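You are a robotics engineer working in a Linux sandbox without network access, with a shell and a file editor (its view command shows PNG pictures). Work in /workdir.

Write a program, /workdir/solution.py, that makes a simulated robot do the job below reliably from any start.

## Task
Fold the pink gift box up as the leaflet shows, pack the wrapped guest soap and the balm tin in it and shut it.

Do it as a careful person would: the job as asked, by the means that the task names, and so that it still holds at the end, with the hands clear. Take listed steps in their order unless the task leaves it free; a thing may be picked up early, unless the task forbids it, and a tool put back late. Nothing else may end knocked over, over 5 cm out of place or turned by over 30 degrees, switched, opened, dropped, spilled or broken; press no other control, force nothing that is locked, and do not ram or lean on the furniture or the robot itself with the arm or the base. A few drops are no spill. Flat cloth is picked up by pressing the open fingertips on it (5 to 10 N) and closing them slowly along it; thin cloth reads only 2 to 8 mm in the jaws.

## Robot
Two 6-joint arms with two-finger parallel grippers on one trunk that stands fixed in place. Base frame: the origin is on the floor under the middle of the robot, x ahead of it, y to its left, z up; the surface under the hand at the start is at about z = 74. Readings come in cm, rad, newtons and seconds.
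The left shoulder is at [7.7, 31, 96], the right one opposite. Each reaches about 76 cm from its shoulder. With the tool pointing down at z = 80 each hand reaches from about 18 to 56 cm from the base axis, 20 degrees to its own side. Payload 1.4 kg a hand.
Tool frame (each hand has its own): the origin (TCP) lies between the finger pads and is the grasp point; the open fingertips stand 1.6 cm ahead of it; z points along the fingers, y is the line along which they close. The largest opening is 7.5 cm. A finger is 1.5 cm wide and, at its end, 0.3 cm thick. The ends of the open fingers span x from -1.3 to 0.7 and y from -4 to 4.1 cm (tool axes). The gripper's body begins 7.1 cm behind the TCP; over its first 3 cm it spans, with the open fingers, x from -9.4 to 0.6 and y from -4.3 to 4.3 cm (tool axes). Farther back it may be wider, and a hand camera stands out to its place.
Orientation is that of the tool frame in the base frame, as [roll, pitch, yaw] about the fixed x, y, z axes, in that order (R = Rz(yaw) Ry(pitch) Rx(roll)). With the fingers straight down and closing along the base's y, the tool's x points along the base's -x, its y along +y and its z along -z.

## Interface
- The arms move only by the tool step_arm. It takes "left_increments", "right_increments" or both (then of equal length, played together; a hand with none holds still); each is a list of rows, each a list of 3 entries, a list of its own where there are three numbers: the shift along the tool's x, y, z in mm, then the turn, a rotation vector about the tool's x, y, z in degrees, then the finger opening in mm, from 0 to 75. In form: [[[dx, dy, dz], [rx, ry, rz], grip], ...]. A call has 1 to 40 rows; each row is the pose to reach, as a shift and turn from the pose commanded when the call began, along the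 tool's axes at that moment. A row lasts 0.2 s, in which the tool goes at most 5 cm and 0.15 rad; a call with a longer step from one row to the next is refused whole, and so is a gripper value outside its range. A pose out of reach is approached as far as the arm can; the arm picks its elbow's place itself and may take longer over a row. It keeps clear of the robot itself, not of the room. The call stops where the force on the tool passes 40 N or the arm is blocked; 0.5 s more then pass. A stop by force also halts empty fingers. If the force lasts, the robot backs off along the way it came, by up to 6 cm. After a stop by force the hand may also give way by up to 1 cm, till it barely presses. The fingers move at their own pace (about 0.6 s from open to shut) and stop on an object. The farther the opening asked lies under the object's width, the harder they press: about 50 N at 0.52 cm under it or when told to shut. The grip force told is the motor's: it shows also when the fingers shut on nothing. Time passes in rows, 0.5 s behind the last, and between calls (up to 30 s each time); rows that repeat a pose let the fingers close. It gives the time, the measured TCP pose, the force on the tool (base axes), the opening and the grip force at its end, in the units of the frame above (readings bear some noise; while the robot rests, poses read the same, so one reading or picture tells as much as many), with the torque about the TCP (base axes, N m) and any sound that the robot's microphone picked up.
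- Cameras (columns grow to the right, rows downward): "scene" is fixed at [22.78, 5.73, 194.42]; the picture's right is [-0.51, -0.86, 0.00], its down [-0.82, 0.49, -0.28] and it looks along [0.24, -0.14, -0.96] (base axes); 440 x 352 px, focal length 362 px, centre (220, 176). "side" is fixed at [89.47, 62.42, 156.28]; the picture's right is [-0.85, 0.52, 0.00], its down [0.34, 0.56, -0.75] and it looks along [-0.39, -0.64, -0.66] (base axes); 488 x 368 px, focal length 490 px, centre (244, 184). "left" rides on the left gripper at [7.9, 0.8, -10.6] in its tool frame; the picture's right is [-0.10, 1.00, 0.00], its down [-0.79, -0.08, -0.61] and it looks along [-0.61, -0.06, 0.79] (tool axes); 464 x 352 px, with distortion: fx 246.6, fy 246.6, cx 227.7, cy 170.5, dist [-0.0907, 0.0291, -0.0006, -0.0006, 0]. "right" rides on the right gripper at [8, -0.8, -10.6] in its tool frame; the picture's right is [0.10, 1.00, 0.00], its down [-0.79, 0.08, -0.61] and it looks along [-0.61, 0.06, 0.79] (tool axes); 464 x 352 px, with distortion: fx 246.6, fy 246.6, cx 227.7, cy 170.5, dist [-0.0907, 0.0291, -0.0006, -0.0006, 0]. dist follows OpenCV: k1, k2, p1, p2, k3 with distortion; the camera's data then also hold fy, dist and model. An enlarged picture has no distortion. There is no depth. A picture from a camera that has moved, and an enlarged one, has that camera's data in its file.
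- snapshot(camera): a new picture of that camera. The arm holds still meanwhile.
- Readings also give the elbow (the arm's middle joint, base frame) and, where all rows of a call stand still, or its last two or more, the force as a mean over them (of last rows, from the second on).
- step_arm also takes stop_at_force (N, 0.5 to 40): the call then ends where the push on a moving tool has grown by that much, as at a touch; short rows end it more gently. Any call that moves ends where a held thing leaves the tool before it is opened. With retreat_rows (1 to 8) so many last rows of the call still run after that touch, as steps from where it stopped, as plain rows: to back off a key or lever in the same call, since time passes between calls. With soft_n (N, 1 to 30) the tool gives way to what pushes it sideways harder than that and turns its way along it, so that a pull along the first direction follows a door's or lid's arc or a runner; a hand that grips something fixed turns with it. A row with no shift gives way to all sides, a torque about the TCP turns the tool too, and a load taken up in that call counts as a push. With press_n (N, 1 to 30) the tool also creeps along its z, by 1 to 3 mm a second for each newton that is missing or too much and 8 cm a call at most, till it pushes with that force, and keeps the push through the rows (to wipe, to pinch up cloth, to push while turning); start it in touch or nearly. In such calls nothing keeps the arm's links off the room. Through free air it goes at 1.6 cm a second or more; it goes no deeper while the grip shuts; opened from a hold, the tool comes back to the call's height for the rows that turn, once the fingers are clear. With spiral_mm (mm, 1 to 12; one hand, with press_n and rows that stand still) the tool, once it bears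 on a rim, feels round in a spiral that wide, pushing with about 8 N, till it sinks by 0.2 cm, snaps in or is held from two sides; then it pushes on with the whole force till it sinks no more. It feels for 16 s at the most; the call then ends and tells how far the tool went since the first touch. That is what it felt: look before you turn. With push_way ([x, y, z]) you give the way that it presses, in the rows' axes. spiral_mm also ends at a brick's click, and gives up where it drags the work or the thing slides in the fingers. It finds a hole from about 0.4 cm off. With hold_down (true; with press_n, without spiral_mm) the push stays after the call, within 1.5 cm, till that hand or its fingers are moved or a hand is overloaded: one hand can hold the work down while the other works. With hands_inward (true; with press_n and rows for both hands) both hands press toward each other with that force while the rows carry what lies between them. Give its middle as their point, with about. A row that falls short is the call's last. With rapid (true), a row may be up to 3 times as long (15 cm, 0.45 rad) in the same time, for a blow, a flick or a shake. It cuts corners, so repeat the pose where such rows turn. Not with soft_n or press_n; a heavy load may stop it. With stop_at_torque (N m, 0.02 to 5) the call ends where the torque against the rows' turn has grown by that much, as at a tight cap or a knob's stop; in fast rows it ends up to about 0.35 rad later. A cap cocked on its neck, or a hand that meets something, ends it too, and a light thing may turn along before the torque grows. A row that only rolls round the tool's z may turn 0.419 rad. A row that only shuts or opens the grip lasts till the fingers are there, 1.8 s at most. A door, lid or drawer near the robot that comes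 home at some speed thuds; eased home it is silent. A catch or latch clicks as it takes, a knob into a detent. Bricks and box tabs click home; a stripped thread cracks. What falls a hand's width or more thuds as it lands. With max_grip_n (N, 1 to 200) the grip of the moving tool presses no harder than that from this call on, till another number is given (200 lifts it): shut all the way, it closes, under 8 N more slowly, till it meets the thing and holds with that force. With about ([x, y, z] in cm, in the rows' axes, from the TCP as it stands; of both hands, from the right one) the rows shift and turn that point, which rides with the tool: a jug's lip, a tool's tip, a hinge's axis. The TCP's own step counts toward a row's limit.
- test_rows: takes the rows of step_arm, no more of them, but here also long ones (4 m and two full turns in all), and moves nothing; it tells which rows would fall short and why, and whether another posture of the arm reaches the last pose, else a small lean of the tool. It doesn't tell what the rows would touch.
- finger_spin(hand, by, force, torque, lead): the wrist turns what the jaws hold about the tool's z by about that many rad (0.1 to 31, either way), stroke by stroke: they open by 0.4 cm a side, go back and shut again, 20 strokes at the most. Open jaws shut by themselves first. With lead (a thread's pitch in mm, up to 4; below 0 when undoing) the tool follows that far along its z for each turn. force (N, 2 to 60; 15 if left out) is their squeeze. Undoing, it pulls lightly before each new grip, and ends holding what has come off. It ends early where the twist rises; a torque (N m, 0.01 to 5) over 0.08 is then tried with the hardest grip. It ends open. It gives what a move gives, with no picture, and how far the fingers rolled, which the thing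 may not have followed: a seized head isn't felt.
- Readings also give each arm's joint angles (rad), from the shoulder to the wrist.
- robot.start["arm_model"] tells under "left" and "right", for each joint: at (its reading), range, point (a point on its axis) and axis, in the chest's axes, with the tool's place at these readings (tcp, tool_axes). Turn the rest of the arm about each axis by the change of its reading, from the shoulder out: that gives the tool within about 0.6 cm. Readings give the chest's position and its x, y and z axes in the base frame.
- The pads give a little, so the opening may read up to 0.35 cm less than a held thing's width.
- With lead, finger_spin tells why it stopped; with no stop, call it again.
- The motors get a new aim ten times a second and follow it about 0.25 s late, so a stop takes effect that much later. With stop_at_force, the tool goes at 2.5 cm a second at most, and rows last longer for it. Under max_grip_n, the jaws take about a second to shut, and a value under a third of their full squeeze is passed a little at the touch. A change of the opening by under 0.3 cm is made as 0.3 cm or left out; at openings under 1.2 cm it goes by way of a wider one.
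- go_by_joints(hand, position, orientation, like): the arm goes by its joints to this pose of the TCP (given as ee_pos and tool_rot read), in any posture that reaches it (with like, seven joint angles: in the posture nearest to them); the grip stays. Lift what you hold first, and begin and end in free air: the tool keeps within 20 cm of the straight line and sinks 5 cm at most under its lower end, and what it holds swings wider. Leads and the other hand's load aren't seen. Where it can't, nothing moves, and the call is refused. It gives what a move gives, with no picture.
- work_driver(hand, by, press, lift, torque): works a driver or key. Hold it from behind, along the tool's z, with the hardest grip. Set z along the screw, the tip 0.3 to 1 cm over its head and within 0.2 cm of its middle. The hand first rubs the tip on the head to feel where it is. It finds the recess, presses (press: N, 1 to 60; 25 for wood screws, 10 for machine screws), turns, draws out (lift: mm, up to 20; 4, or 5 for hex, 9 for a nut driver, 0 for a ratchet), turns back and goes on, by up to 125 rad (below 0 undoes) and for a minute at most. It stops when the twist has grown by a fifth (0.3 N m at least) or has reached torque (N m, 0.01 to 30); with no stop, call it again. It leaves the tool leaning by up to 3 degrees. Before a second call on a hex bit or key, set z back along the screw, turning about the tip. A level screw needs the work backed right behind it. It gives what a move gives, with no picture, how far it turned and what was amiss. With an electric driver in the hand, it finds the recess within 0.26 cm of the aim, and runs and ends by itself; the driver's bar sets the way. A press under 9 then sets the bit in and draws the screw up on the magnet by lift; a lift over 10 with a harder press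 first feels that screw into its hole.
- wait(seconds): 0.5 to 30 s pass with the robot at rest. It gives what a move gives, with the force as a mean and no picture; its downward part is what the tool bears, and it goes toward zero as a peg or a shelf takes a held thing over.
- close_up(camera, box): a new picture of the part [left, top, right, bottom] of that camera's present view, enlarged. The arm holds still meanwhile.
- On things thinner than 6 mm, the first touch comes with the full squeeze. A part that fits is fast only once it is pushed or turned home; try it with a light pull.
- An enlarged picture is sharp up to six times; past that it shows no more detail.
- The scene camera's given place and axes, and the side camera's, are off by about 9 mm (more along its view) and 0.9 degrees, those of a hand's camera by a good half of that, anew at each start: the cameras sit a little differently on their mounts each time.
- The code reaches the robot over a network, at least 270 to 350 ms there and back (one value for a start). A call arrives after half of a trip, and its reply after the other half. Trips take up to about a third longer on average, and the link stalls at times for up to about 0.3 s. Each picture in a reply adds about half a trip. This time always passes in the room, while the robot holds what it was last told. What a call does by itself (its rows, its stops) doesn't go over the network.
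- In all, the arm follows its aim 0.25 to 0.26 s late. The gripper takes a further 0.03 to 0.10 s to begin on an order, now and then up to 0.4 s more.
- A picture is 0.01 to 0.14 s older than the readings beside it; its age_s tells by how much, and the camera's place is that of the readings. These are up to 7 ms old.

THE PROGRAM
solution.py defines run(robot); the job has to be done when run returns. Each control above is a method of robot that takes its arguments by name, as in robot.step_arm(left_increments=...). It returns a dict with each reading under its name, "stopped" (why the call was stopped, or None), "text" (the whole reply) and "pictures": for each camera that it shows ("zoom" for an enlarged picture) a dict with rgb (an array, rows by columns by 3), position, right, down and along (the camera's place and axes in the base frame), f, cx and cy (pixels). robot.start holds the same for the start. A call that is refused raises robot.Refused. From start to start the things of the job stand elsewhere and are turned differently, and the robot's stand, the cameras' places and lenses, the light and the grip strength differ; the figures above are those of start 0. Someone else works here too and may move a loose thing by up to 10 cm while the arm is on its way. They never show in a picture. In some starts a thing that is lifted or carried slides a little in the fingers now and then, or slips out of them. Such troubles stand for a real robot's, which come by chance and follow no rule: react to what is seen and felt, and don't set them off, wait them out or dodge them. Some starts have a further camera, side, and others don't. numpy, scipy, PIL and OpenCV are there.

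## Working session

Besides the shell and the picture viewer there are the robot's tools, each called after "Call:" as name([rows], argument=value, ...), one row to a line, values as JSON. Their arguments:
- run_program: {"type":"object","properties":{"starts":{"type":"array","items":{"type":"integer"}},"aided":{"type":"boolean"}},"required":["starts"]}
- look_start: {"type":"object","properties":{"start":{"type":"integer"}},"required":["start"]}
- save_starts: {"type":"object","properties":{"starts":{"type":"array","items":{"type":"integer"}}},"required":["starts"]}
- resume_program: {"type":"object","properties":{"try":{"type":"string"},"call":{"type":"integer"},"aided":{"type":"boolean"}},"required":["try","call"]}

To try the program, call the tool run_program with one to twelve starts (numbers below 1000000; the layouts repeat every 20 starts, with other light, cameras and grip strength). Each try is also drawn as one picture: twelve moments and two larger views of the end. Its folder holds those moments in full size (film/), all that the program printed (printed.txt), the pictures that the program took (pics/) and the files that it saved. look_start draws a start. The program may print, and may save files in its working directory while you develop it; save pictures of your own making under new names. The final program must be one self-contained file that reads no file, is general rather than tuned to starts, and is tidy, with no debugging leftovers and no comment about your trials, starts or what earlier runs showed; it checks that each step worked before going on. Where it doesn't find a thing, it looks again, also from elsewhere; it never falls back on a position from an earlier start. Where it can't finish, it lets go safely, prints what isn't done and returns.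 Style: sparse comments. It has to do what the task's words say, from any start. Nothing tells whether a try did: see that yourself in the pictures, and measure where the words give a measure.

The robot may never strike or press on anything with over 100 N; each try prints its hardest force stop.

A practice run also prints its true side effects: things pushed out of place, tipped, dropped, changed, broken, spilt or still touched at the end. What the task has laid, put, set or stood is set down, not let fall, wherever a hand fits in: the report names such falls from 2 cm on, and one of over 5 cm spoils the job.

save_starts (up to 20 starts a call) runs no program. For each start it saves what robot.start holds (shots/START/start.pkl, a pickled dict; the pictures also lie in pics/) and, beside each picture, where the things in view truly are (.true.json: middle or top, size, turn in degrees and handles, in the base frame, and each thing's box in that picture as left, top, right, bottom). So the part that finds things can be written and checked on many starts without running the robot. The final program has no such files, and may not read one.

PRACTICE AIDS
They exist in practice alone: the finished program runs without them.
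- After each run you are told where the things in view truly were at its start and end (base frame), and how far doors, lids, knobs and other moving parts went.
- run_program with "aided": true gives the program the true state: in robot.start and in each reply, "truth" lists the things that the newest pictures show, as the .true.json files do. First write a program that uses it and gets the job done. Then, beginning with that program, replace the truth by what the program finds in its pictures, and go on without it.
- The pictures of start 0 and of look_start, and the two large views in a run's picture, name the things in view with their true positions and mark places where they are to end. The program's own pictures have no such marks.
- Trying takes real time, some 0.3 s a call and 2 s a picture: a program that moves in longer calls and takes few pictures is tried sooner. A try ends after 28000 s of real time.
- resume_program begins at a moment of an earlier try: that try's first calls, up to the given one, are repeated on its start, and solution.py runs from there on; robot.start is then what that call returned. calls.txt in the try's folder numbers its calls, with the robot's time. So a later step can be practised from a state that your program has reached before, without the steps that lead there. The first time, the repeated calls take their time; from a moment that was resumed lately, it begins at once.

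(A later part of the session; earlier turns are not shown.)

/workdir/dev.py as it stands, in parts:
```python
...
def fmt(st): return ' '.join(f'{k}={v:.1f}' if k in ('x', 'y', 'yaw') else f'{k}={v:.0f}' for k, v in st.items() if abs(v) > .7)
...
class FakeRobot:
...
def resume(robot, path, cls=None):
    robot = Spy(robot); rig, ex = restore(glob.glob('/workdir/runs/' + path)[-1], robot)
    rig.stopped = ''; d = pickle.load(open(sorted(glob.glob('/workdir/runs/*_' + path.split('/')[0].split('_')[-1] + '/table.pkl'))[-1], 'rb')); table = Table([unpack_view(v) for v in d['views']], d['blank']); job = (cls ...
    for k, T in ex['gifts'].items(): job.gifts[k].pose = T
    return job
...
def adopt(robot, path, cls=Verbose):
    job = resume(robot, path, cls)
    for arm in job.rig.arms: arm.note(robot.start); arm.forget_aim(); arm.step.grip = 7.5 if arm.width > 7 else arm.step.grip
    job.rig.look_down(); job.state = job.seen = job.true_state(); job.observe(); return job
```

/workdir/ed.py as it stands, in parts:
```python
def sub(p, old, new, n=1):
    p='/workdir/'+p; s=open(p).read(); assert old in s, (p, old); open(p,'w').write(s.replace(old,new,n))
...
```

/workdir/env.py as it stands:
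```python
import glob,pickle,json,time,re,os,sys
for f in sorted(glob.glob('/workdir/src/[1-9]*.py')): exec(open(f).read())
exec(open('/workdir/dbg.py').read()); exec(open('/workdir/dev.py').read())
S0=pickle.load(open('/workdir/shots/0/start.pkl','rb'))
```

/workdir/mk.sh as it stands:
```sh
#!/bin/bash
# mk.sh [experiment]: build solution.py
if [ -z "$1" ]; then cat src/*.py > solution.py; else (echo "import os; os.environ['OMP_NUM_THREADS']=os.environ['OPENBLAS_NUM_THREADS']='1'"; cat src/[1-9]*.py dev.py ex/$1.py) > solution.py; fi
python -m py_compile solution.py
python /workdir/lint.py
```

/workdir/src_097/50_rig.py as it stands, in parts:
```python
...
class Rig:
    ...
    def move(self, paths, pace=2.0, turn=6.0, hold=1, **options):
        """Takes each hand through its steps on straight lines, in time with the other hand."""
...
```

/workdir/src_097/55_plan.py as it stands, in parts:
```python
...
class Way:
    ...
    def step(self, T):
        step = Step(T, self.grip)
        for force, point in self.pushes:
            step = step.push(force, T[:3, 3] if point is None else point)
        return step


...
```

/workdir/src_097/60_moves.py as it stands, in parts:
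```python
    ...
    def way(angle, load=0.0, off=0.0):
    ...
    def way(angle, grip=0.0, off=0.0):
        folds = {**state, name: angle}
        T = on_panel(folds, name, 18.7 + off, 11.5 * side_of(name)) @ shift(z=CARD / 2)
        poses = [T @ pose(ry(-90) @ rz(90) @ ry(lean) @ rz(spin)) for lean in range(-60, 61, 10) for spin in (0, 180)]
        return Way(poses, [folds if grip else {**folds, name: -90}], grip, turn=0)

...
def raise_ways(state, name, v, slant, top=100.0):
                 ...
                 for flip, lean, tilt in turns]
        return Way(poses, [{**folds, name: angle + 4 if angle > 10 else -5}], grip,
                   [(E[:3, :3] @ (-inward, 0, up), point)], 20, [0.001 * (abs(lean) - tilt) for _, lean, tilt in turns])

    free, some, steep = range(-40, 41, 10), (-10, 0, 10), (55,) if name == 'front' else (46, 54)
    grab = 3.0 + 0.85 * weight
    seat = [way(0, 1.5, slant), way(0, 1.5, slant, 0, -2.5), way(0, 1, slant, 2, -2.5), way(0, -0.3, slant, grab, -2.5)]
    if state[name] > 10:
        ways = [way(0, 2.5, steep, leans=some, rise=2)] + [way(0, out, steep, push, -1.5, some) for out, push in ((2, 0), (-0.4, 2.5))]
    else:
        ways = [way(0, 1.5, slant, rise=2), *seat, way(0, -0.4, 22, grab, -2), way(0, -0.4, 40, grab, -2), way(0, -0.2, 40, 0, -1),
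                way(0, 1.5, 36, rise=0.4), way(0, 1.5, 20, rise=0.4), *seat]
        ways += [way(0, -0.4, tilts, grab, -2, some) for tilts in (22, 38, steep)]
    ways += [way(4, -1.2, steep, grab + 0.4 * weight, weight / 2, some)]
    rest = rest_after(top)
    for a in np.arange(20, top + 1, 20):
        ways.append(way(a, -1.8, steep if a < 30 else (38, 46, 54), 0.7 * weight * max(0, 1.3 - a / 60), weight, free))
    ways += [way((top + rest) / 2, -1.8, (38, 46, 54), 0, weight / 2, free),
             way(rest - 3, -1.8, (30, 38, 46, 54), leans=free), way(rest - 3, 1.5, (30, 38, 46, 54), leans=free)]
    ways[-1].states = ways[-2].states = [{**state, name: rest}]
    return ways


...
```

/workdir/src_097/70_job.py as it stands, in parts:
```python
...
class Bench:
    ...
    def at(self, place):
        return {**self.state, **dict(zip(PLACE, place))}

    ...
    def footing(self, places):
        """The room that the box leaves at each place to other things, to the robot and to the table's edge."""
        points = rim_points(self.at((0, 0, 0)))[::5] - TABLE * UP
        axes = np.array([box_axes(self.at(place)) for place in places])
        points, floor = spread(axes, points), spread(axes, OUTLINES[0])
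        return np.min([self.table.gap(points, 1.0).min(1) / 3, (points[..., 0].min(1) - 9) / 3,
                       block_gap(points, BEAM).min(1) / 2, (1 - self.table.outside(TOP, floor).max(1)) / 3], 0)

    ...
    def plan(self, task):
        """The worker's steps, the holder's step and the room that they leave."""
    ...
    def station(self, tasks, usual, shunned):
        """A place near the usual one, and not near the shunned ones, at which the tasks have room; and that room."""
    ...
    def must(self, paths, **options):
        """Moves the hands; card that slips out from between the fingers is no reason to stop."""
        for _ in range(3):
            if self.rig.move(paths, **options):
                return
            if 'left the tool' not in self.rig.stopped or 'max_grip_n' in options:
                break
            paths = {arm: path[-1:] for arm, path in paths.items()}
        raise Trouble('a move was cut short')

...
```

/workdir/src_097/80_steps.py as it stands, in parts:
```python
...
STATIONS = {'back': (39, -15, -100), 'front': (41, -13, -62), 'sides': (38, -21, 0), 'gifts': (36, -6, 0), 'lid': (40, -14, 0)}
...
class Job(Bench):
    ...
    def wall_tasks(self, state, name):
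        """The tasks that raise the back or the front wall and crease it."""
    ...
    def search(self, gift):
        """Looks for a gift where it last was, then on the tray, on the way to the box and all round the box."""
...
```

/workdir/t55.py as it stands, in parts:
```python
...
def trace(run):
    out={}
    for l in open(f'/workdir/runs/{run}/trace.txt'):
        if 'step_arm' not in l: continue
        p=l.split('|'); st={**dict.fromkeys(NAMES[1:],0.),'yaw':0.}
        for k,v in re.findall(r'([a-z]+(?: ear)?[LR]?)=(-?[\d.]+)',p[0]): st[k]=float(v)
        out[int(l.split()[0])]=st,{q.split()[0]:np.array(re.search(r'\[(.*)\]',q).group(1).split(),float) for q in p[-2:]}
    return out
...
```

```bash
cd /workdir; export OMP_NUM_THREADS=1 OPENBLAS_NUM_THREADS=1; cat > t84.py <<'E'
from env import *
import sys
job=resume(FakeRobot(S0),sys.argv[1])
tasks=lambda s: job.wall_tasks(s,'front')
ease=job.ease
def e(tasks,place):
    t=time.time(); rs=[job.plan(task)[2] for task in tasks(job.at(place))]
    r=min((x+(0,0,.25,.5)).min() for x in rs)
    print(place,'%.2f'%r,'foot %.2f'%job.footing([place])[0],[(x[:-1].min(0).round(1),x[-1].round(1)) for x in rs],'%.1fs'%(time.time()-t)); return r
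job.ease=e
print(fmt(job.state))
print(job.station(tasks,np.array(STATIONS['front'],float),[]))
E
(python t84.py 098_start37/ck_0174.pkl > /tmp/a.txt &  python t84.py 098_start217/ck_0196.pkl > /tmp/b.txt; wait); sed 's/array//g; s/  */ /g' /tmp/a.txt /tmp/b.txt | cut -c1-170
```

```text
back=85 back earL=-9 back earR=-7 wingR=2 topR=31 innerR=31 x=32.1 y=-15.1 yaw=-87.2
[ 37. -16. -86.] 0.07 foot 0.50 [(([ 0.7, 3.6, -0.1, 0.9]), ([ 1.6, 0.1, -0.1, 0.3])), (([1.4, 3.4, 0.8, 1.2]), ([2.5, 1.2, 0.8, 0.7]))] 9.8s
[ 35. -22. -74.] 0.24 foot 0.78 [(([0.5, 1.5, 1.3, 1. ]), ([ 1. , 0.6, 1.6, -0.3])), (([1.2, 1.7, 0.6, 1.2]), ([2.4, 0.6, 0.4, 0.5]))] 9.9s
[ 37. -25. -62.] -0.18 foot 0.83 [(([-0.2, 1.4, -0. , 0.9]), ([1.6, 0.6, 0.1, 0.2])), (([0.8, 1.6, 1.3, 1. ]), ([1.9, 1.4, 0.9, 1. ]))] 8.8s
[ 33. -16. -86.] 0.28 foot 0.50 [(([1.8, 2.3, 0.1, 0.9]), ([ 2. , 2.1, 0.2, -0.2])), (([1.1, 2.4, 0.1, 1.2]), ([3.1, 0.5, 0.6, 0.5]))] 15.3s
[ 33. -22. -62.] -0.06 foot 0.57 [(([1.4, 0. , 1.1, 0.9]), ([ 0.5, 2.9, 1. , -0.3])), (([ 1.1, 0.6, -0.3, 0.2]), ([2.4, 0.8, 0.4, 0.3]))] 13.7s
[ 35. -13. -98.] 0.28 foot 0.78 [(([1.1, 3.8, 0.2, 0.9]), ([ 1.9, 2.4, 0.2, -0.2])), (([1.7, 2.9, 1.3, 1.1]), ([ 1.5, 1.2, 1.5, -0.1]))] 12.5s
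[ 33. -22. -86.] 0.04 foot 0.78 [(([0. , 2.3, 0.1, 0.9]), ([ 1.6, 2.2, 0.2, -0.2])), (([0.5, 2.3, 0.1, 1.2]), ([2.9, 0.5, 0.5, 0.5]))] 13.0s
[ 39. -16. -86.] 0.13 foot 0.17 [(([0.1, 4.3, 0.1, 0.9]), ([1.2, 0.2, 0.1, 0.6])), (([1.3, 4.1, 1.1, 1. ]), ([1.9, 1.1, 0.9, 0.7]))] 8.5s
[ 37. -22. -74.] 0.24 foot 0.45 [(([0.7, 1.7, 1. , 1. ]), ([ 0.9, 1.1, 1.1, -0.3])), (([1. , 2.4, 0.9, 1.2]), ([2.7, 1. , 0.8, 0.8]))] 8.7s
[ 37. -25. -50.] 0.18 foot 0.17 [(([ 0.4, 0.5, -0.1, 0.9]), ([0.4, 1.4, 0. , 0.5])), (([0.9, 1.2, 0.7, 0.8]), ([1.7, 1.2, 0.7, 0.8]))] 8.6s
[ 33. -25. -74.] 0.10 foot 0.78 [(([0.9, 0.7, 0.9, 1. ]), ([ 0.9, 0.1, 1.2, -0.3])), (([1. , 1. , 0.1, 1. ]), ([2.5, 0.5, 0.3, 0.3]))] 11.6s
[ 33. -13. -98.] 0.27 foot 0.78 [(([1.7, 3.1, 0.2, 0.9]), ([ 2. , 1.9, 0.2, -0.2])), (([2. , 2.5, 1.5, 1.1]), ([ 2.1, 1.4, 1.5, -0.1]))] 11.5s
[ 33. -19. -62.] 0.03 foot 0.17 [(([1.6, 0.1, 0.5, 0.9]), ([ 0.7, 2.9, 1. , -0.3])), (([ 1.2, 0.6, -0.2, 0.2]), ([2.5, 0.8, 0.5, 0.6]))] 12.4s
[ 39. -25. -62.] -0.29 foot 0.33 [(([-0.3, 1.1, 1. , 1. ]), ([ 0.6, 4.5, 1. , -0.3])), (([0.6, 2.3, 1.3, 1. ]), ([1.9, 1.7, 0.9, 1. ]))] 7.2s
[ 33. -19. -98.] -0.15 foot 0.78 [(([-0. , 3.1, 0.2, 0.9]), ([ 1.8, 1.9, 0.1, -0.2])), (([ 0.5, 2.2, -0.4, 1.1]), ([3.1, 0.8, 0.3, 0.7]))] 10.9s
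[ 37. -19. -86.] -0.12 foot 0.48 [(([-0.1, 3.5, 2. , 1. ]), ([ 1.8, 0.5, -0. , -0.1])), (([1.2, 2.6, 1.4, 1. ]), ([ 1.6, 3.3, 1.5, -0.4]))] 10.5s
[ 33. -25. -62.] 0.03 foot 0.78 [(([0.7, 0. , 1.1, 0.9]), ([ 0.5, 2.9, 1. , -0.3])), (([1.2, 0.6, 1. , 0.6]), ([1.6, 0.5, 0.7, 0.6]))] 12.7s
[ 39. -19. -74.] 0.29 foot -0.17 [(([0.3, 3.1, 0.1, 0.9]), ([0.9, 0.6, 0.1, 0.3])), (([1.3, 3.1, 1.1, 1.2]), ([2.3, 1.1, 0.9, 0.7]))] 8.5s
[ 33. -19. -86.] 0.27 foot 0.78 [(([1. , 2.3, 0.1, 0.9]), ([ 2.1, 2.2, 0.2, -0.2])), (([0.7, 2.3, 0.1, 1.1]), ([3. , 0.5, 0.5, 0.5]))] 13.3s
[ 33. -16. -62.] -0.40 foot -0.17 [(([ 1.2, -0.4, 0.9, 0.3]), ([ 0.7, 2.5, 0.9, -0.3])), (([ 1.2, 0.6, -0.2, 0.2]), ([2.7, 0.7, 0.6, 0.6]))] 13.2s
(np.float64(0.2249391592003129), ([ 33., -16., -86.]))
back=89 lid=-8 back earL=-19 back earR=-17 wingR=1 x=34.0 y=-14.7 yaw=-94.7
[ 35. -22. -74.] 0.37 foot 0.82 [(([0.4, 1.5, 0.1, 1. ]), ([ 1.5, 0.4, 0.1, -0.1])), (([1.3, 1.7, 1. , 1.2]), ([2. , 0.6, 1.3, 0.4]))] 10.7s
[ 37. -16. -86.] 0.05 foot 0.48 [(([0.7, 3.6, 0. , 0.9]), ([0.8, 0.1, 0. , 0.3])), (([1.4, 3.5, 0.8, 1.2]), ([2.4, 1.2, 0.8, 0.9]))] 9.8s
[ 37. -25. -62.] -0.19 foot 0.64 [(([-0.2, 1.4, 0.2, 0.9]), ([1.2, 0.3, 0.2, 0.5])), (([0.8, 1.6, 1.3, 1. ]), ([1.9, 1.3, 1.1, 1. ]))] 8.6s
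[ 35. -13. -98.] 0.15 foot 0.85 [(([1. , 3.8, 0.3, 1. ]), ([ 0.9, 2.3, 0.3, -0.3])), (([1.2, 3.2, 0.3, 1.1]), ([2.6, 0.9, 0.7, 0.7]))] 13.3s
[ 35. -19. -86.] -0.04 foot 0.85 [(([ 0.4, 2.9, -0.3, 0.9]), ([ 1.3, 0.3, -0.3, 0.5])), (([1.3, 2.8, 0.7, 1.2]), ([2.6, 0.8, 0.7, 0.9]))] 10.2s
[ 35. -25. -62.] 0.24 foot 1.00 [(([0.2, 0.7, 0.3, 0.9]), ([0.5, 0.7, 0.1, 0.3])), (([0.8, 1.2, 0.7, 0.8]), ([2.5, 0.9, 0.5, 0.7]))] 10.1s
[ 33. -16. -86.] 0.11 foot 0.29 [(([1.8, 2.2, 1.3, 1. ]), ([ 0.9, 3.1, 1.5, -0.4])), (([1.6, 2.4, 0.7, 1.2]), ([3.1, 0.8, 0.5, 0.6]))] 13.9s
(np.float64(0.3232202914415061), ([ 35., -22., -74.]))
```

```bash
cd /workdir
python - <<'E'
from ed import *
sub('src/70_job.py','''        """Moves the hands; card that slips out from between the fingers is no reason to stop."""
        for _ in range(3):
            if self.rig.move(paths, **options):
                return
            if 'left the tool' not in self.rig.stopped or 'max_grip_n' in options:
                break
''','''        """Moves the hands; it goes on where card slips out from between the fingers, or a soft arm stalls in a single step."""
        for _ in range(3):
            if self.rig.move(paths, **options):
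                return
            stalled = 'blocked' in self.rig.stopped and max(map(len, paths.values())) == 1
            if not (stalled or 'left the tool' in self.rig.stopped) or 'max_grip_n' in options:
                break
''')
sub('src/60_moves.py','''        ways = [way(0, 2.5, steep, leans=some, rise=2)] + [way(0, out, steep, push, -1.5, some) for out, push in ((2, 0), (-0.4, 2.5))]
''','''        ways = [way(0, out, steep, leans=some, rise=rise) for out, rise in ((2.5, 2), (2, 0.7), (-0.6, 0.7))]
''')
E
./mk.sh x1
```

```text
(no output)
```

Call:
resume_program(try="097_start217", call=223, aided=true)

```text
start 217: the program ran to its end; ended at 682 s after 51 calls; force stops 0; side effects: none; picture: runs/105_start217/film.png
truly, at the start (base frame, cm): pink gift box middle [27.7, -22.4, 74.1], turned -54.0 degrees; wrapped guest soap middle [33.1, 11.9, 75.4], turned 133.0 degrees; pink gift box inside top [28.0, -22.2, 74.3], turned -54.0 degrees; balm tin middle [26.7, 18.8, 75.3], turned 133.0 degrees; pink gift box back wall middle [35.0, -17.1, 74.1], turned to -0.0 degrees (shut 90.0, open 0.0); pink gift box right back ear middle [41.4, -26.1, 74.1], turned to 0.0 degrees (shut 90.0, open 0.0); pink gift box right outer wall middle [34.9, -32.3, 74.1], turned to -0.0 degrees (shut 90.0, open 0.0); pink gift box front wall middle [20.4, -27.7, 74.1], turned to 0.0 degrees (shut 90.0, open 0.0); pink gift box right wall top middle [37.1, -35.3, 74.1], turned to 0.0 degrees (shut 90.0, open 0.0); pink gift box lid middle [42.2, -11.8, 74.1], turned to -0.0 degrees (shut 90.0, open 0.0); pink gift box right front ear middle [27.0, -36.5, 74.1], turned to -0.0 degrees (shut 90.0, open 0.0); pink gift box left back ear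 middle [28.4, -8.3, 74.1], turned to 0.0 degrees (shut 90.0, open 0.0); pink gift box right lid wing middle [48.2, -20.1, 74.1], turned to 0.0 degrees (shut 90.0, open 0.0); pink gift box left outer wall middle [20.5, -12.5, 74.1], turned to -0.0 degrees (shut 90.0, open 0.0); pink gift box right inner wall middle [39.3, -38.3, 74.1], turned to 0.0 degrees (shut 90.0, open 0.0); pink gift box left front ear middle [14.0, -18.7, 74.1], turned to -0.0 degrees (shut 90.0, open 0.0)
truly, at the end (base frame, cm): pink gift box middle [39.0, -25.6, 74.1], turned -142.0 degrees; wrapped guest soap middle [33.1, 11.9, 75.4], turned 133.0 degrees; pink gift box inside top [39.3, -25.9, 74.3], turned -142.0 degrees; balm tin middle [26.7, 18.8, 75.3], turned 133.0 degrees; pink gift box right lid wing middle [36.6, -39.0, 85.9], turned to 0.1 degrees (shut 90.0, open 0.0); pink gift box tuck flap middle [46.5, -35.0, 93.9], turned to -1.2 degrees (shut 90.0, open 0.0); pink gift box lid middle [44.7, -32.7, 85.9], turned to -5.6 degrees (shut 90.0, open 0.0); pink gift box right front ear middle [25.5, -26.2, 76.6], turned to 0.1 degrees (shut 90.0, open 0.0); pink gift box right back ear middle [34.9, -37.9, 77.2], turned to -16.0 degrees (shut 90.0, open 0.0); pink gift box right wall top middle [26.5, -35.5, 74.2], turned to 0.2 degrees (shut 90.0, open 0.0); pink gift box right outer wall middle [29.4, -33.1, 74.2], turned to 0.0 degrees (shut 90.0, open 0.0); pink gift box right inner wall middle [23.6, -37.7, 74.2], turned to -0.0 degrees (shut 90.0, open 0.0); pink gift box front wall middle [34.2, -19.3, 76.6], turned to 47.9 degrees (shut 90.0, open 0.0); pink gift box back wall middle [43.0, -30.6, 77.5], turned to 76.2 degrees (shut 90.0, open 0.0); pink gift box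 left lid wing middle [52.7, -26.4, 85.9], turned to 0.2 degrees (shut 90.0, open 0.0); pink gift box left front ear middle [42.8, -12.6, 76.6], turned to 0.0 degrees (shut 90.0, open 0.0)
truly, parts that move: pink gift box back wall turns from 90 (shut) to 0 (open) degrees: -0 at the start, -0 to 76.3 on the way, 76.2 at the end; pink gift box right back ear turns from 90 (shut) to 0 (open) degrees: 0 at the start, -16 to 0 on the way, -16 at the end; pink gift box right outer wall turns from 90 (shut) to 0 (open) degrees: -0 at the start, -0 to 0.2 on the way, 0 at the end; pink gift box front wall turns from 90 (shut) to 0 (open) degrees: 0 at the start, 0 to 97.3 on the way, 47.9 at the end; pink gift box right wall top turns from 90 (shut) to 0 (open) degrees: 0 at the start, 0 to 0.2 on the way, 0.2 at the end; pink gift box lid turns from 90 (shut) to 0 (open) degrees: -0 at the start, -5.7 to -0 on the way, -5.6 at the end; pink gift box right front ear turns from 90 (shut) to 0 (open) degrees: -0 at the start, -0 to 0.1 on the way, 0.1 at the end; pink gift box left back ear turns from 90 (shut) to 0 (open) degrees: 0 at the start, -16 to 0 on the way, -16 at the end
```

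```bash
cd /workdir; tail -n +18 runs/105_start217/log.txt | sed 's/  */ /g'
```

```text
 v241 a4 tip [-0. 0.1 0.3] z0.3 rot1 lead3.7/0.14 q [ 0.93 0.76 1.89 -0.28 1.45 1.68] F [0. 1. 3.] want [-7. 0. 2.] 
 v242 a6 tip [0.2 0.3 0.4] z0.4 rot0 lead2.3/0.10 q [ 0.94 0.78 2.17 -0.88 1.51 1.72] F [-2. -0. 5.] want [-7. 0. 2.] 
 v243 a19 tip [1. 0.8 1.1] z1.5 rot3 lead5.9/0.19 q [ 0.94 0.78 2.13 -0.9 1.54 1.72] F [-11. 1. 5.] want [-8. 0. -2.] [244]>> stopped in row 2 (left hand): the arm was blocked (hand on something outside) 
 v245 a27 tip [0.9 0.4 0.9] z2.6 rot3 lead4.7/0.14 q [ 0.94 0.76 2.1 -0.86 1.52 1.72] F [-6. 2. -8.] want [-4. 0. -3.] 
 v246 a45 tip [0.7 0.6 0.9] z4.2 rot3 lead3.4/0.10 q [ 0.9 0.78 2.1 -0.87 1.41 1.84] F [-9. -0. 2.] want [-4. 0. -2.] 
 v247 a62 tip [0.7 0.7 0.8] z5.3 rot3 lead2.7/0.07 q [ 0.9 0.78 2.05 -0.82 1.4 1.84] F [-5. 1. -4.] want [-4. -0. -1.] 
 v248 a80 tip [0.8 0.6 0.9] z6.0 rot3 lead2.2/0.06 q [ 0.89 0.77 1.86 -0.48 1.35 1.81] F [ 3. -0. -3.] want [-4. 0. -1.] 
 v249 a97 tip [0.7 0.6 1. ] z6.0 rot3 lead1.0/0.03 q [ 0.88 0.84 1.6 -0.14 1.31 1.77] F [-5. -1. -2.] want [-4. 0. 1.] 
 v250 a79 tip [1.1 0.5 1.1] z6.0 rot3 lead0.5/0.01 q [ 0.87 0.78 1.72 -0.22 1.29 1.77] F [ 5. -0. -1.] want [-2. 0. -1.] 
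 v251 a48 tip [0.6 0.2 0.5] z4.1 rot2 lead0.7/0.04 q [ 0.88 0.77 1.84 -0.31 1.28 1.76] F [ 0. -1. -2.] want [0. 0. 0.] 
 v252 a48 tip [0.7 0.1 0.6] z6.5 rot2 lead0.8/0.04 q [ 0.88 0.64 1.96 -0.3 1.28 1.77] F [ 3. -1. -2.] want [0. 0. 0.] lag0.0 
 => front=48 x=37.1 y=-25.5 [n262 t680]
```

Call:
resume_program(try="097_start217", call=402, aided=true)

```text
start 217: the program ran to its end; ended at 1259 s after 34 calls; force stops 0; side effects: none; picture: runs/106_start217/film.png
truly, at the start (base frame, cm): pink gift box middle [27.7, -22.4, 74.1], turned -54.0 degrees; wrapped guest soap middle [33.1, 11.9, 75.4], turned 133.0 degrees; pink gift box inside top [28.0, -22.2, 74.3], turned -54.0 degrees; balm tin middle [26.7, 18.8, 75.3], turned 133.0 degrees; pink gift box back wall middle [35.0, -17.1, 74.1], turned to -0.0 degrees (shut 90.0, open 0.0); pink gift box right back ear middle [41.4, -26.1, 74.1], turned to 0.0 degrees (shut 90.0, open 0.0); pink gift box right outer wall middle [34.9, -32.3, 74.1], turned to -0.0 degrees (shut 90.0, open 0.0); pink gift box front wall middle [20.4, -27.7, 74.1], turned to 0.0 degrees (shut 90.0, open 0.0); pink gift box right wall top middle [37.1, -35.3, 74.1], turned to 0.0 degrees (shut 90.0, open 0.0); pink gift box lid middle [42.2, -11.8, 74.1], turned to -0.0 degrees (shut 90.0, open 0.0); pink gift box right front ear middle [27.0, -36.5, 74.1], turned to -0.0 degrees (shut 90.0, open 0.0); pink gift box left back ear middle [28.4, -8.3, 74.1], turned to 0.0 degrees (shut 90.0, open 0.0); pink gift box right lid wing middle [48.2, -20.1, 74.1], turned to 0.0 degrees (shut 90.0, open 0.0); pink gift box left outer wall middle [20.5, -12.5, 74.1], turned to -0.0 degrees (shut 90.0, open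 0.0); pink gift box right inner wall middle [39.3, -38.3, 74.1], turned to 0.0 degrees (shut 90.0, open 0.0); pink gift box left front ear middle [14.0, -18.7, 74.1], turned to -0.0 degrees (shut 90.0, open 0.0)
truly, at the end (base frame, cm): pink gift box middle [39.1, -26.0, 74.1], turned -156.0 degrees; wrapped guest soap middle [33.1, 11.9, 75.4], turned 133.0 degrees; pink gift box inside top [39.3, -26.4, 74.3], turned -156.0 degrees; balm tin middle [26.7, 18.8, 75.3], turned 133.0 degrees; pink gift box tuck flap middle [43.6, -35.8, 94.3], turned to -0.6 degrees (shut 90.0, open 0.0); pink gift box right lid wing middle [33.5, -38.3, 86.0], turned to -1.2 degrees (shut 90.0, open 0.0); pink gift box lid middle [42.8, -34.0, 86.0], turned to 3.0 degrees (shut 90.0, open 0.0); pink gift box right back ear middle [32.1, -36.9, 77.1], turned to -11.0 degrees (shut 90.0, open 0.0); pink gift box right wall top middle [24.6, -32.6, 74.2], turned to 0.1 degrees (shut 90.0, open 0.0); pink gift box right inner wall middle [21.3, -34.1, 74.2], turned to -0.1 degrees (shut 90.0, open 0.0); pink gift box right outer wall middle [28.0, -31.1, 74.2], turned to 0.5 degrees (shut 90.0, open 0.0); pink gift box right front ear middle [25.5, -22.7, 75.4], turned to -0.1 degrees (shut 90.0, open 0.0); pink gift box back wall middle [41.9, -32.0, 77.4], turned to 73.8 degrees (shut 90.0, open 0.0); pink gift box left lid wing middle [52.1, -29.8, 86.0], turned to 0.1 degrees (shut 90.0, open 0.0); pink gift box front wall middle [35.5, -18.0, 75.4], turned to 22.7 degrees (shut 90.0, open 0.0); bamboo tray middle [30.2, 15.0, 74.6], turned 133.0 degrees
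truly, parts that move: pink gift box back wall turns from 90 (shut) to 0 (open) degrees: -0 at the start, -0 to 73.8 on the way, 73.8 at the end; pink gift box right back ear turns from 90 (shut) to 0 (open) degrees: 0 at the start, -11 to 0 on the way, -11 at the end; pink gift box right outer wall turns from 90 (shut) to 0 (open) degrees: -0 at the start, -0 to 0.7 on the way, 0.5 at the end; pink gift box front wall turns from 90 (shut) to 0 (open) degrees: 0 at the start, 0 to 48.2 on the way, 22.7 at the end; pink gift box right wall top turns from 90 (shut) to 0 (open) degrees: 0 at the start, 0 to 0.2 on the way, 0.1 at the end; pink gift box lid turns from 90 (shut) to 0 (open) degrees: -0 at the start, -0 to 3 on the way, 3 at the end; pink gift box right front ear turns from 90 (shut) to 0 (open) degrees: -0 at the start, -0.1 to -0 on the way, -0.1 at the end; pink gift box left back ear turns from 90 (shut) to 0 (open) degrees: 0 at the start, -11.6 to 0 on the way, -11.6 at the end
```

```bash
cd /workdir; cat runs/106_start217/log.txt | sed 's/  */ /g'
```

```text
 => [n218 t1194]
room [1.5 0.7 0.9 0.9] [1.4 1.8 0.8 1.1] 
 v226 a15 tip [-0.2 -0. -0.2] z0.6 rot0 lead0.3/0.01 q [ 0.83 0.76 2.2 -0.87 1.28 1.57] F [-2. -0. 2.] want [0. 0. 0.] 
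 v227 a15 tip [-0.1 0.1 0.2] z0.9 rot0 lead0.2/0.01 q [ 0.84 0.8 2.08 -0.8 1.29 1.57] F [-2. 0. 1.] want [0. 0. 0.] 
 v228 a31 tip [1.8 0.7 1.9] z2.4 rot5 lead4.4/0.13 q [ 0.85 0.82 2.03 -0.85 1.32 1.59] F [-4. -0. 3.] want [-8. 0. -2.] 
 v229 a32 tip [1.1 0.5 0.8] z2.5 rot3 lead4.4/0.12 q [ 0.85 0.81 2. -0.78 1.32 1.59] F [-1. 2. -5.] want [-4. 0. -3.] 
 v230 a36 tip [ 0.3 0.6 -0.5] z2.8 rot2 lead4.8/0.13 q [ 0.86 0.81 1.99 -0.71 1.33 1.58] F [-0. 1. -6.] want [-4. 0. -2.] 
 v231 a38 tip [-0.7 0.6 -1.6] z2.8 rot3 lead5.5/0.15 q [ 0.86 0.8 1.96 -0.63 1.34 1.58] F [-12. -1. -1.] want [-4. -0. -1.] 
 v232 a48 tip [-1.2 0.9 -1.8] z3.3 rot4 lead5.3/0.16 q [ 0.86 0.81 1.88 -0.54 1.34 1.58] F [-8. 2. -6.] want [-4. -0. -1.] 
 v233 a48 tip [-1.7 1. -2.6] z2.5 rot6 lead4.6/0.14 q [ 0.87 0.86 1.79 -0.46 1.35 1.58] F [-5. 2. 2.] want [-4. -0. 1.] 
 v234 a39 tip [-0.7 0.8 -2. ] z2.9 rot3 lead3.9/0.11 q [ 0.87 0.82 1.9 -0.58 1.35 1.58] F [ 3. 0. -6.] want [-2. 0. -1.] 
 v235 a27 tip [-0.4 0.1 -1.1] z2.5 rot2 lead1.2/0.03 q [ 0.86 0.8 2. -0.67 1.32 1.58] F [-2. -1. 2.] want [0. 0. 0.] 
 v236 a23 tip [-0.1 -0.2 -0.6] z5.3 rot1 lead0.7/0.02 q [ 0.85 0.68 2.11 -0.67 1.3 1.58] F [ 4. 1. -3.] want [0. 0. 0.] lag0.0 
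 => front=23 back=74 beL=-12 x=37.2 y=-25.9 yaw=-65.2 [n245 t1257]
```

```bash
cd /workdir; python - <<'E'
from ed import *
sub('src/60_moves.py','''        ways += [way(0, -0.4, tilts, grab, -2, some) for tilts in (22, 38, steep)]
    ways += [way(4, -1.2, steep, grab + 0.4 * weight, weight / 2, some)]
''','''        ways += [way(0, -0.4, tilts, grab, -2, some) for tilts in (22, 38, steep)]
        ways += [way(4, -1.2, steep, grab + 0.4 * weight, weight / 2, some)]
''')
E
./mk.sh x1
```

```text
(no output)
```

Call:
resume_program(try="097_start217", call=402, aided=true)

```text
start 217: the program ran to its end; ended at 1258 s after 33 calls; force stops 0; side effects: none; picture: runs/107_start217/film.png
truly, at the start (base frame, cm): pink gift box middle [27.7, -22.4, 74.1], turned -54.0 degrees; wrapped guest soap middle [33.1, 11.9, 75.4], turned 133.0 degrees; pink gift box inside top [28.0, -22.2, 74.3], turned -54.0 degrees; balm tin middle [26.7, 18.8, 75.3], turned 133.0 degrees; pink gift box back wall middle [35.0, -17.1, 74.1], turned to -0.0 degrees (shut 90.0, open 0.0); pink gift box right back ear middle [41.4, -26.1, 74.1], turned to 0.0 degrees (shut 90.0, open 0.0); pink gift box right outer wall middle [34.9, -32.3, 74.1], turned to -0.0 degrees (shut 90.0, open 0.0); pink gift box front wall middle [20.4, -27.7, 74.1], turned to 0.0 degrees (shut 90.0, open 0.0); pink gift box right wall top middle [37.1, -35.3, 74.1], turned to 0.0 degrees (shut 90.0, open 0.0); pink gift box lid middle [42.2, -11.8, 74.1], turned to -0.0 degrees (shut 90.0, open 0.0); pink gift box right front ear middle [27.0, -36.5, 74.1], turned to -0.0 degrees (shut 90.0, open 0.0); pink gift box left back ear middle [28.4, -8.3, 74.1], turned to 0.0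 degrees (shut 90.0, open 0.0); pink gift box right lid wing middle [48.2, -20.1, 74.1], turned to 0.0 degrees (shut 90.0, open 0.0); pink gift box left outer wall middle [20.5, -12.5, 74.1], turned to -0.0 degrees (shut 90.0, open 0.0); pink gift box right inner wall middle [39.3, -38.3, 74.1], turned to 0.0 degrees (shut 90.0, open 0.0); pink gift box left front ear middle [14.0, -18.7, 74.1], turned to -0.0 degrees (shut 90.0, open 0.0)
truly, at the end (base frame, cm): pink gift box middle [38.9, -25.5, 74.1], turned -153.0 degrees; wrapped guest soap middle [33.1, 11.9, 75.4], turned 133.0 degrees; pink gift box inside top [39.1, -25.8, 74.3], turned -153.0 degrees; balm tin middle [26.7, 18.8, 75.3], turned 133.0 degrees; pink gift box right lid wing middle [34.0, -38.3, 85.9], turned to -1.2 degrees (shut 90.0, open 0.0); pink gift box tuck flap middle [44.1, -35.5, 94.2], turned to -0.6 degrees (shut 90.0, open 0.0); pink gift box lid middle [43.1, -33.6, 85.9], turned to 3.0 degrees (shut 90.0, open 0.0); pink gift box right back ear middle [32.4, -36.8, 77.1], turned to -11.0 degrees (shut 90.0, open 0.0); pink gift box right front ear middle [25.5, -23.4, 76.4], turned to -0.1 degrees (shut 90.0, open 0.0); pink gift box right wall top middle [24.7, -32.8, 74.2], turned to 0.2 degrees (shut 90.0, open 0.0); pink gift box right inner wall middle [21.4, -34.5, 74.2], turned to -0.1 degrees (shut 90.0, open 0.0); pink gift box right outer wall middle [28.0, -31.1, 74.2], turned to 0.0 degrees (shut 90.0, open 0.0); pink gift box back wall middle [42.0, -31.4, 77.4], turned to 72.3 degrees (shut 90.0, open 0.0); pink gift box front wall middle [35.2, -18.3, 76.5], turned to 44.1 degrees (shut 90.0, open 0.0); pink gift box left lid wing middle [52.2, -28.9, 85.9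], turned to 0.1 degrees (shut 90.0, open 0.0); pink gift box left front ear middle [45.0, -13.3, 76.4], turned to 0.0 degrees (shut 90.0, open 0.0)
truly, parts that move: pink gift box back wall turns from 90 (shut) to 0 (open) degrees: -0 at the start, -0 to 72.3 on the way, 72.3 at the end; pink gift box right back ear turns from 90 (shut) to 0 (open) degrees: 0 at the start, -11 to 0 on the way, -11 at the end; pink gift box right outer wall turns from 90 (shut) to 0 (open) degrees: -0 at the start, -0 to 0.2 on the way, 0 at the end; pink gift box front wall turns from 90 (shut) to 0 (open) degrees: 0 at the start, 0 to 90.1 on the way, 44.1 at the end; pink gift box right wall top turns from 90 (shut) to 0 (open) degrees: 0 at the start, 0 to 0.2 on the way, 0.2 at the end; pink gift box lid turns from 90 (shut) to 0 (open) degrees: -0 at the start, -0 to 3 on the way, 3 at the end; pink gift box right front ear turns from 90 (shut) to 0 (open) degrees: -0 at the start, -0.1 to -0 on the way, -0.1 at the end; pink gift box left back ear turns from 90 (shut) to 0 (open) degrees: 0 at the start, -11.5 to 0 on the way, -11.5 at the end
```

```bash
cd /workdir; cat runs/107_start217/log.txt | sed 's/  */ /g' | cut -c1-75
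```

```text
 => [n218 t1194]
room [1.8 0.7 0.9 0.9] [1.4 1.8 0.8 1.1] 
 v226 a15 tip [-0.2 -0.1 -0.3] z0.5 rot0 lead0.4/0.01 q [ 0.83 0.77 2.2 -0.
 v227 a15 tip [-0.1 -0. 0.2] z0.9 rot1 lead0.2/0.01 q [ 0.85 0.8 2.08 -0.8 
 v228 a33 tip [0.8 0.3 1.1] z2.9 rot3 lead4.2/0.12 q [ 0.85 0.8 2. -0.77 1.
 v229 a38 tip [ 0.2 0.3 -0.1] z3.2 rot1 lead4.5/0.13 q [ 0.86 0.8 2. -0.71 
 v230 a41 tip [-0.7 0.4 -1.2] z3.3 rot2 lead5.1/0.15 q [ 0.86 0.8 1.96 -0.6
 v231 a63 tip [-0.6 0.6 -0.8] z4.3 rot1 lead4.1/0.12 q [ 0.86 0.81 1.88 -0.
 v232 a90 tip [-0.3 0.4 -0.4] z4.7 rot1 lead2.1/0.07 q [ 0.87 0.84 1.78 -0.
 v233 a66 tip [ 0.1 0.3 -0.6] z4.4 rot1 lead2.3/0.06 q [ 0.87 0.81 1.89 -0.
 v234 a44 tip [-0.3 -0.2 -1. ] z2.6 rot1 lead1.1/0.02 q [ 0.87 0.81 2. -0.6
 v235 a44 tip [-0. -0.2 -0.6] z5.4 rot1 lead0.6/0.01 q [ 0.85 0.68 2.11 -0.
 => front=44 beL=-12 yaw=-62.4 [n244 t1256]
```

```bash
cd /workdir; python - <<'E'
import glob,re
for d in sorted(glob.glob('runs/09[124]_*')):
    try: log=open(d+'/log.txt').read(); tr={int(l.split()[0]):l for l in open(d+'/trace.txt')}
    except: continue
    out=[]
    for op in 'raise_wall front','crease_wall front','fold_ear front earL','raise_side outerL','roll_side innerL':
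        m=re.search(r'\[n(\d+) t\d+\]\n# '+op,log)
        if not m: continue
        n=int(m[1]); k=max(i for i in tr if i<=n); b=re.search(r' back=(\S+)',tr[k]); out.append(b and b[1])
    m=re.search(r'\[n(\d+) t\d+\]\n# roll_side innerL',log)
    if m:
        n=int(m[1]); seq=[re.search(r' back=(\S+)',tr[i])[1] for i in sorted(tr) if n<i<n+34 and ' back=' in tr[i]]
        s=[seq[0]]+[b for a,b in zip(seq,seq[1:]) if a!=b]
    print(d[5:],out,' '.join(s), len(re.findall('# roll_side innerL',log)))
E
```

```text
091_start10 ['90', '82', '82', '66', '66'] 66 67 78 90 92 91 90 89 1
091_start11 ['89', '83', '82', '67', '68'] 68 71 81 91 92 91 90 1
091_start14 ['90', '84'] 68 71 81 91 92 91 90 0
091_start15 ['90', '77', '77', '63', '64'] 64 65 68 77 88 92 89 88 1
091_start16 ['90', '82', '82', '66', '66'] 66 70 71 72 81 92 91 1
091_start8 ['90', '83', '81', '66', '66'] 66 77 89 92 91 1
092_start22 ['90', '81', '81', '68', '71'] 71 72 73 83 92 1
092_start29 ['90', '83', '83', '66', '68'] 68 69 71 80 90 92 1
092_start33 ['87', '79', '79', '63', '65'] 65 67 77 88 92 89 88 1
092_start34 ['90', '81', '81', '67', '67'] 67 69 79 90 92 91 1
092_start38 ['89', '79', '79', '65', '66'] 66 67 68 78 90 92 90 1
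094_start24 ['87', '80', '79', '65', '65'] 65 66 67 78 89 92 89 1
094_start25 ['91', '78', '78', '67', '67'] 67 68 70 80 91 92 1
094_start26 ['89', '82', '81', '65', '65'] 65 66 78 89 92 91 90 1
094_start34 ['90', '74', '75', '71', '71'] 71 72 82 92 91 1
094_start36 ['90', '83', '82', '72', '72'] 72 73 82 92 91 1
094_start39 ['90', '82', '82', '66', '66'] 66 67 68 69 70 79 90 92 91 1
```

```bash
cd /workdir; ./mk.sh; python lint.py u; cp solution.py final_108.py; rm -rf src_108; cp -r src src_108; diff final_097.py final_108.py
```

```text
unused []
1491c1491
<         ways = [way(0, 2.5, steep, leans=some, rise=2)] + [way(0, out, steep, push, -1.5, some) for out, push in ((2, 0), (-0.4, 2.5))]
---
>         ways = [way(0, out, steep, leans=some, rise=rise) for out, rise in ((2.5, 2), (2, 0.7), (-0.6, 0.7))]
1496c1496
<     ways += [way(4, -1.2, steep, grab + 0.4 * weight, weight / 2, some)]
---
>         ways += [way(4, -1.2, steep, grab + 0.4 * weight, weight / 2, some)]
2056c2056
<         """Moves the hands; card that slips out from between the fingers is no reason to stop."""
---
>         """Moves the hands; it goes on where card slips out from between the fingers, or a soft arm stalls in a single step."""
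2060c2060,2061
<             if 'left the tool' not in self.rig.stopped or 'max_grip_n' in options:
---
>             stalled = 'blocked' in self.rig.stopped and max(map(len, paths.values())) == 1
>             if not (stalled or 'left the tool' in self.rig.stopped) or 'max_grip_n' in options:
```

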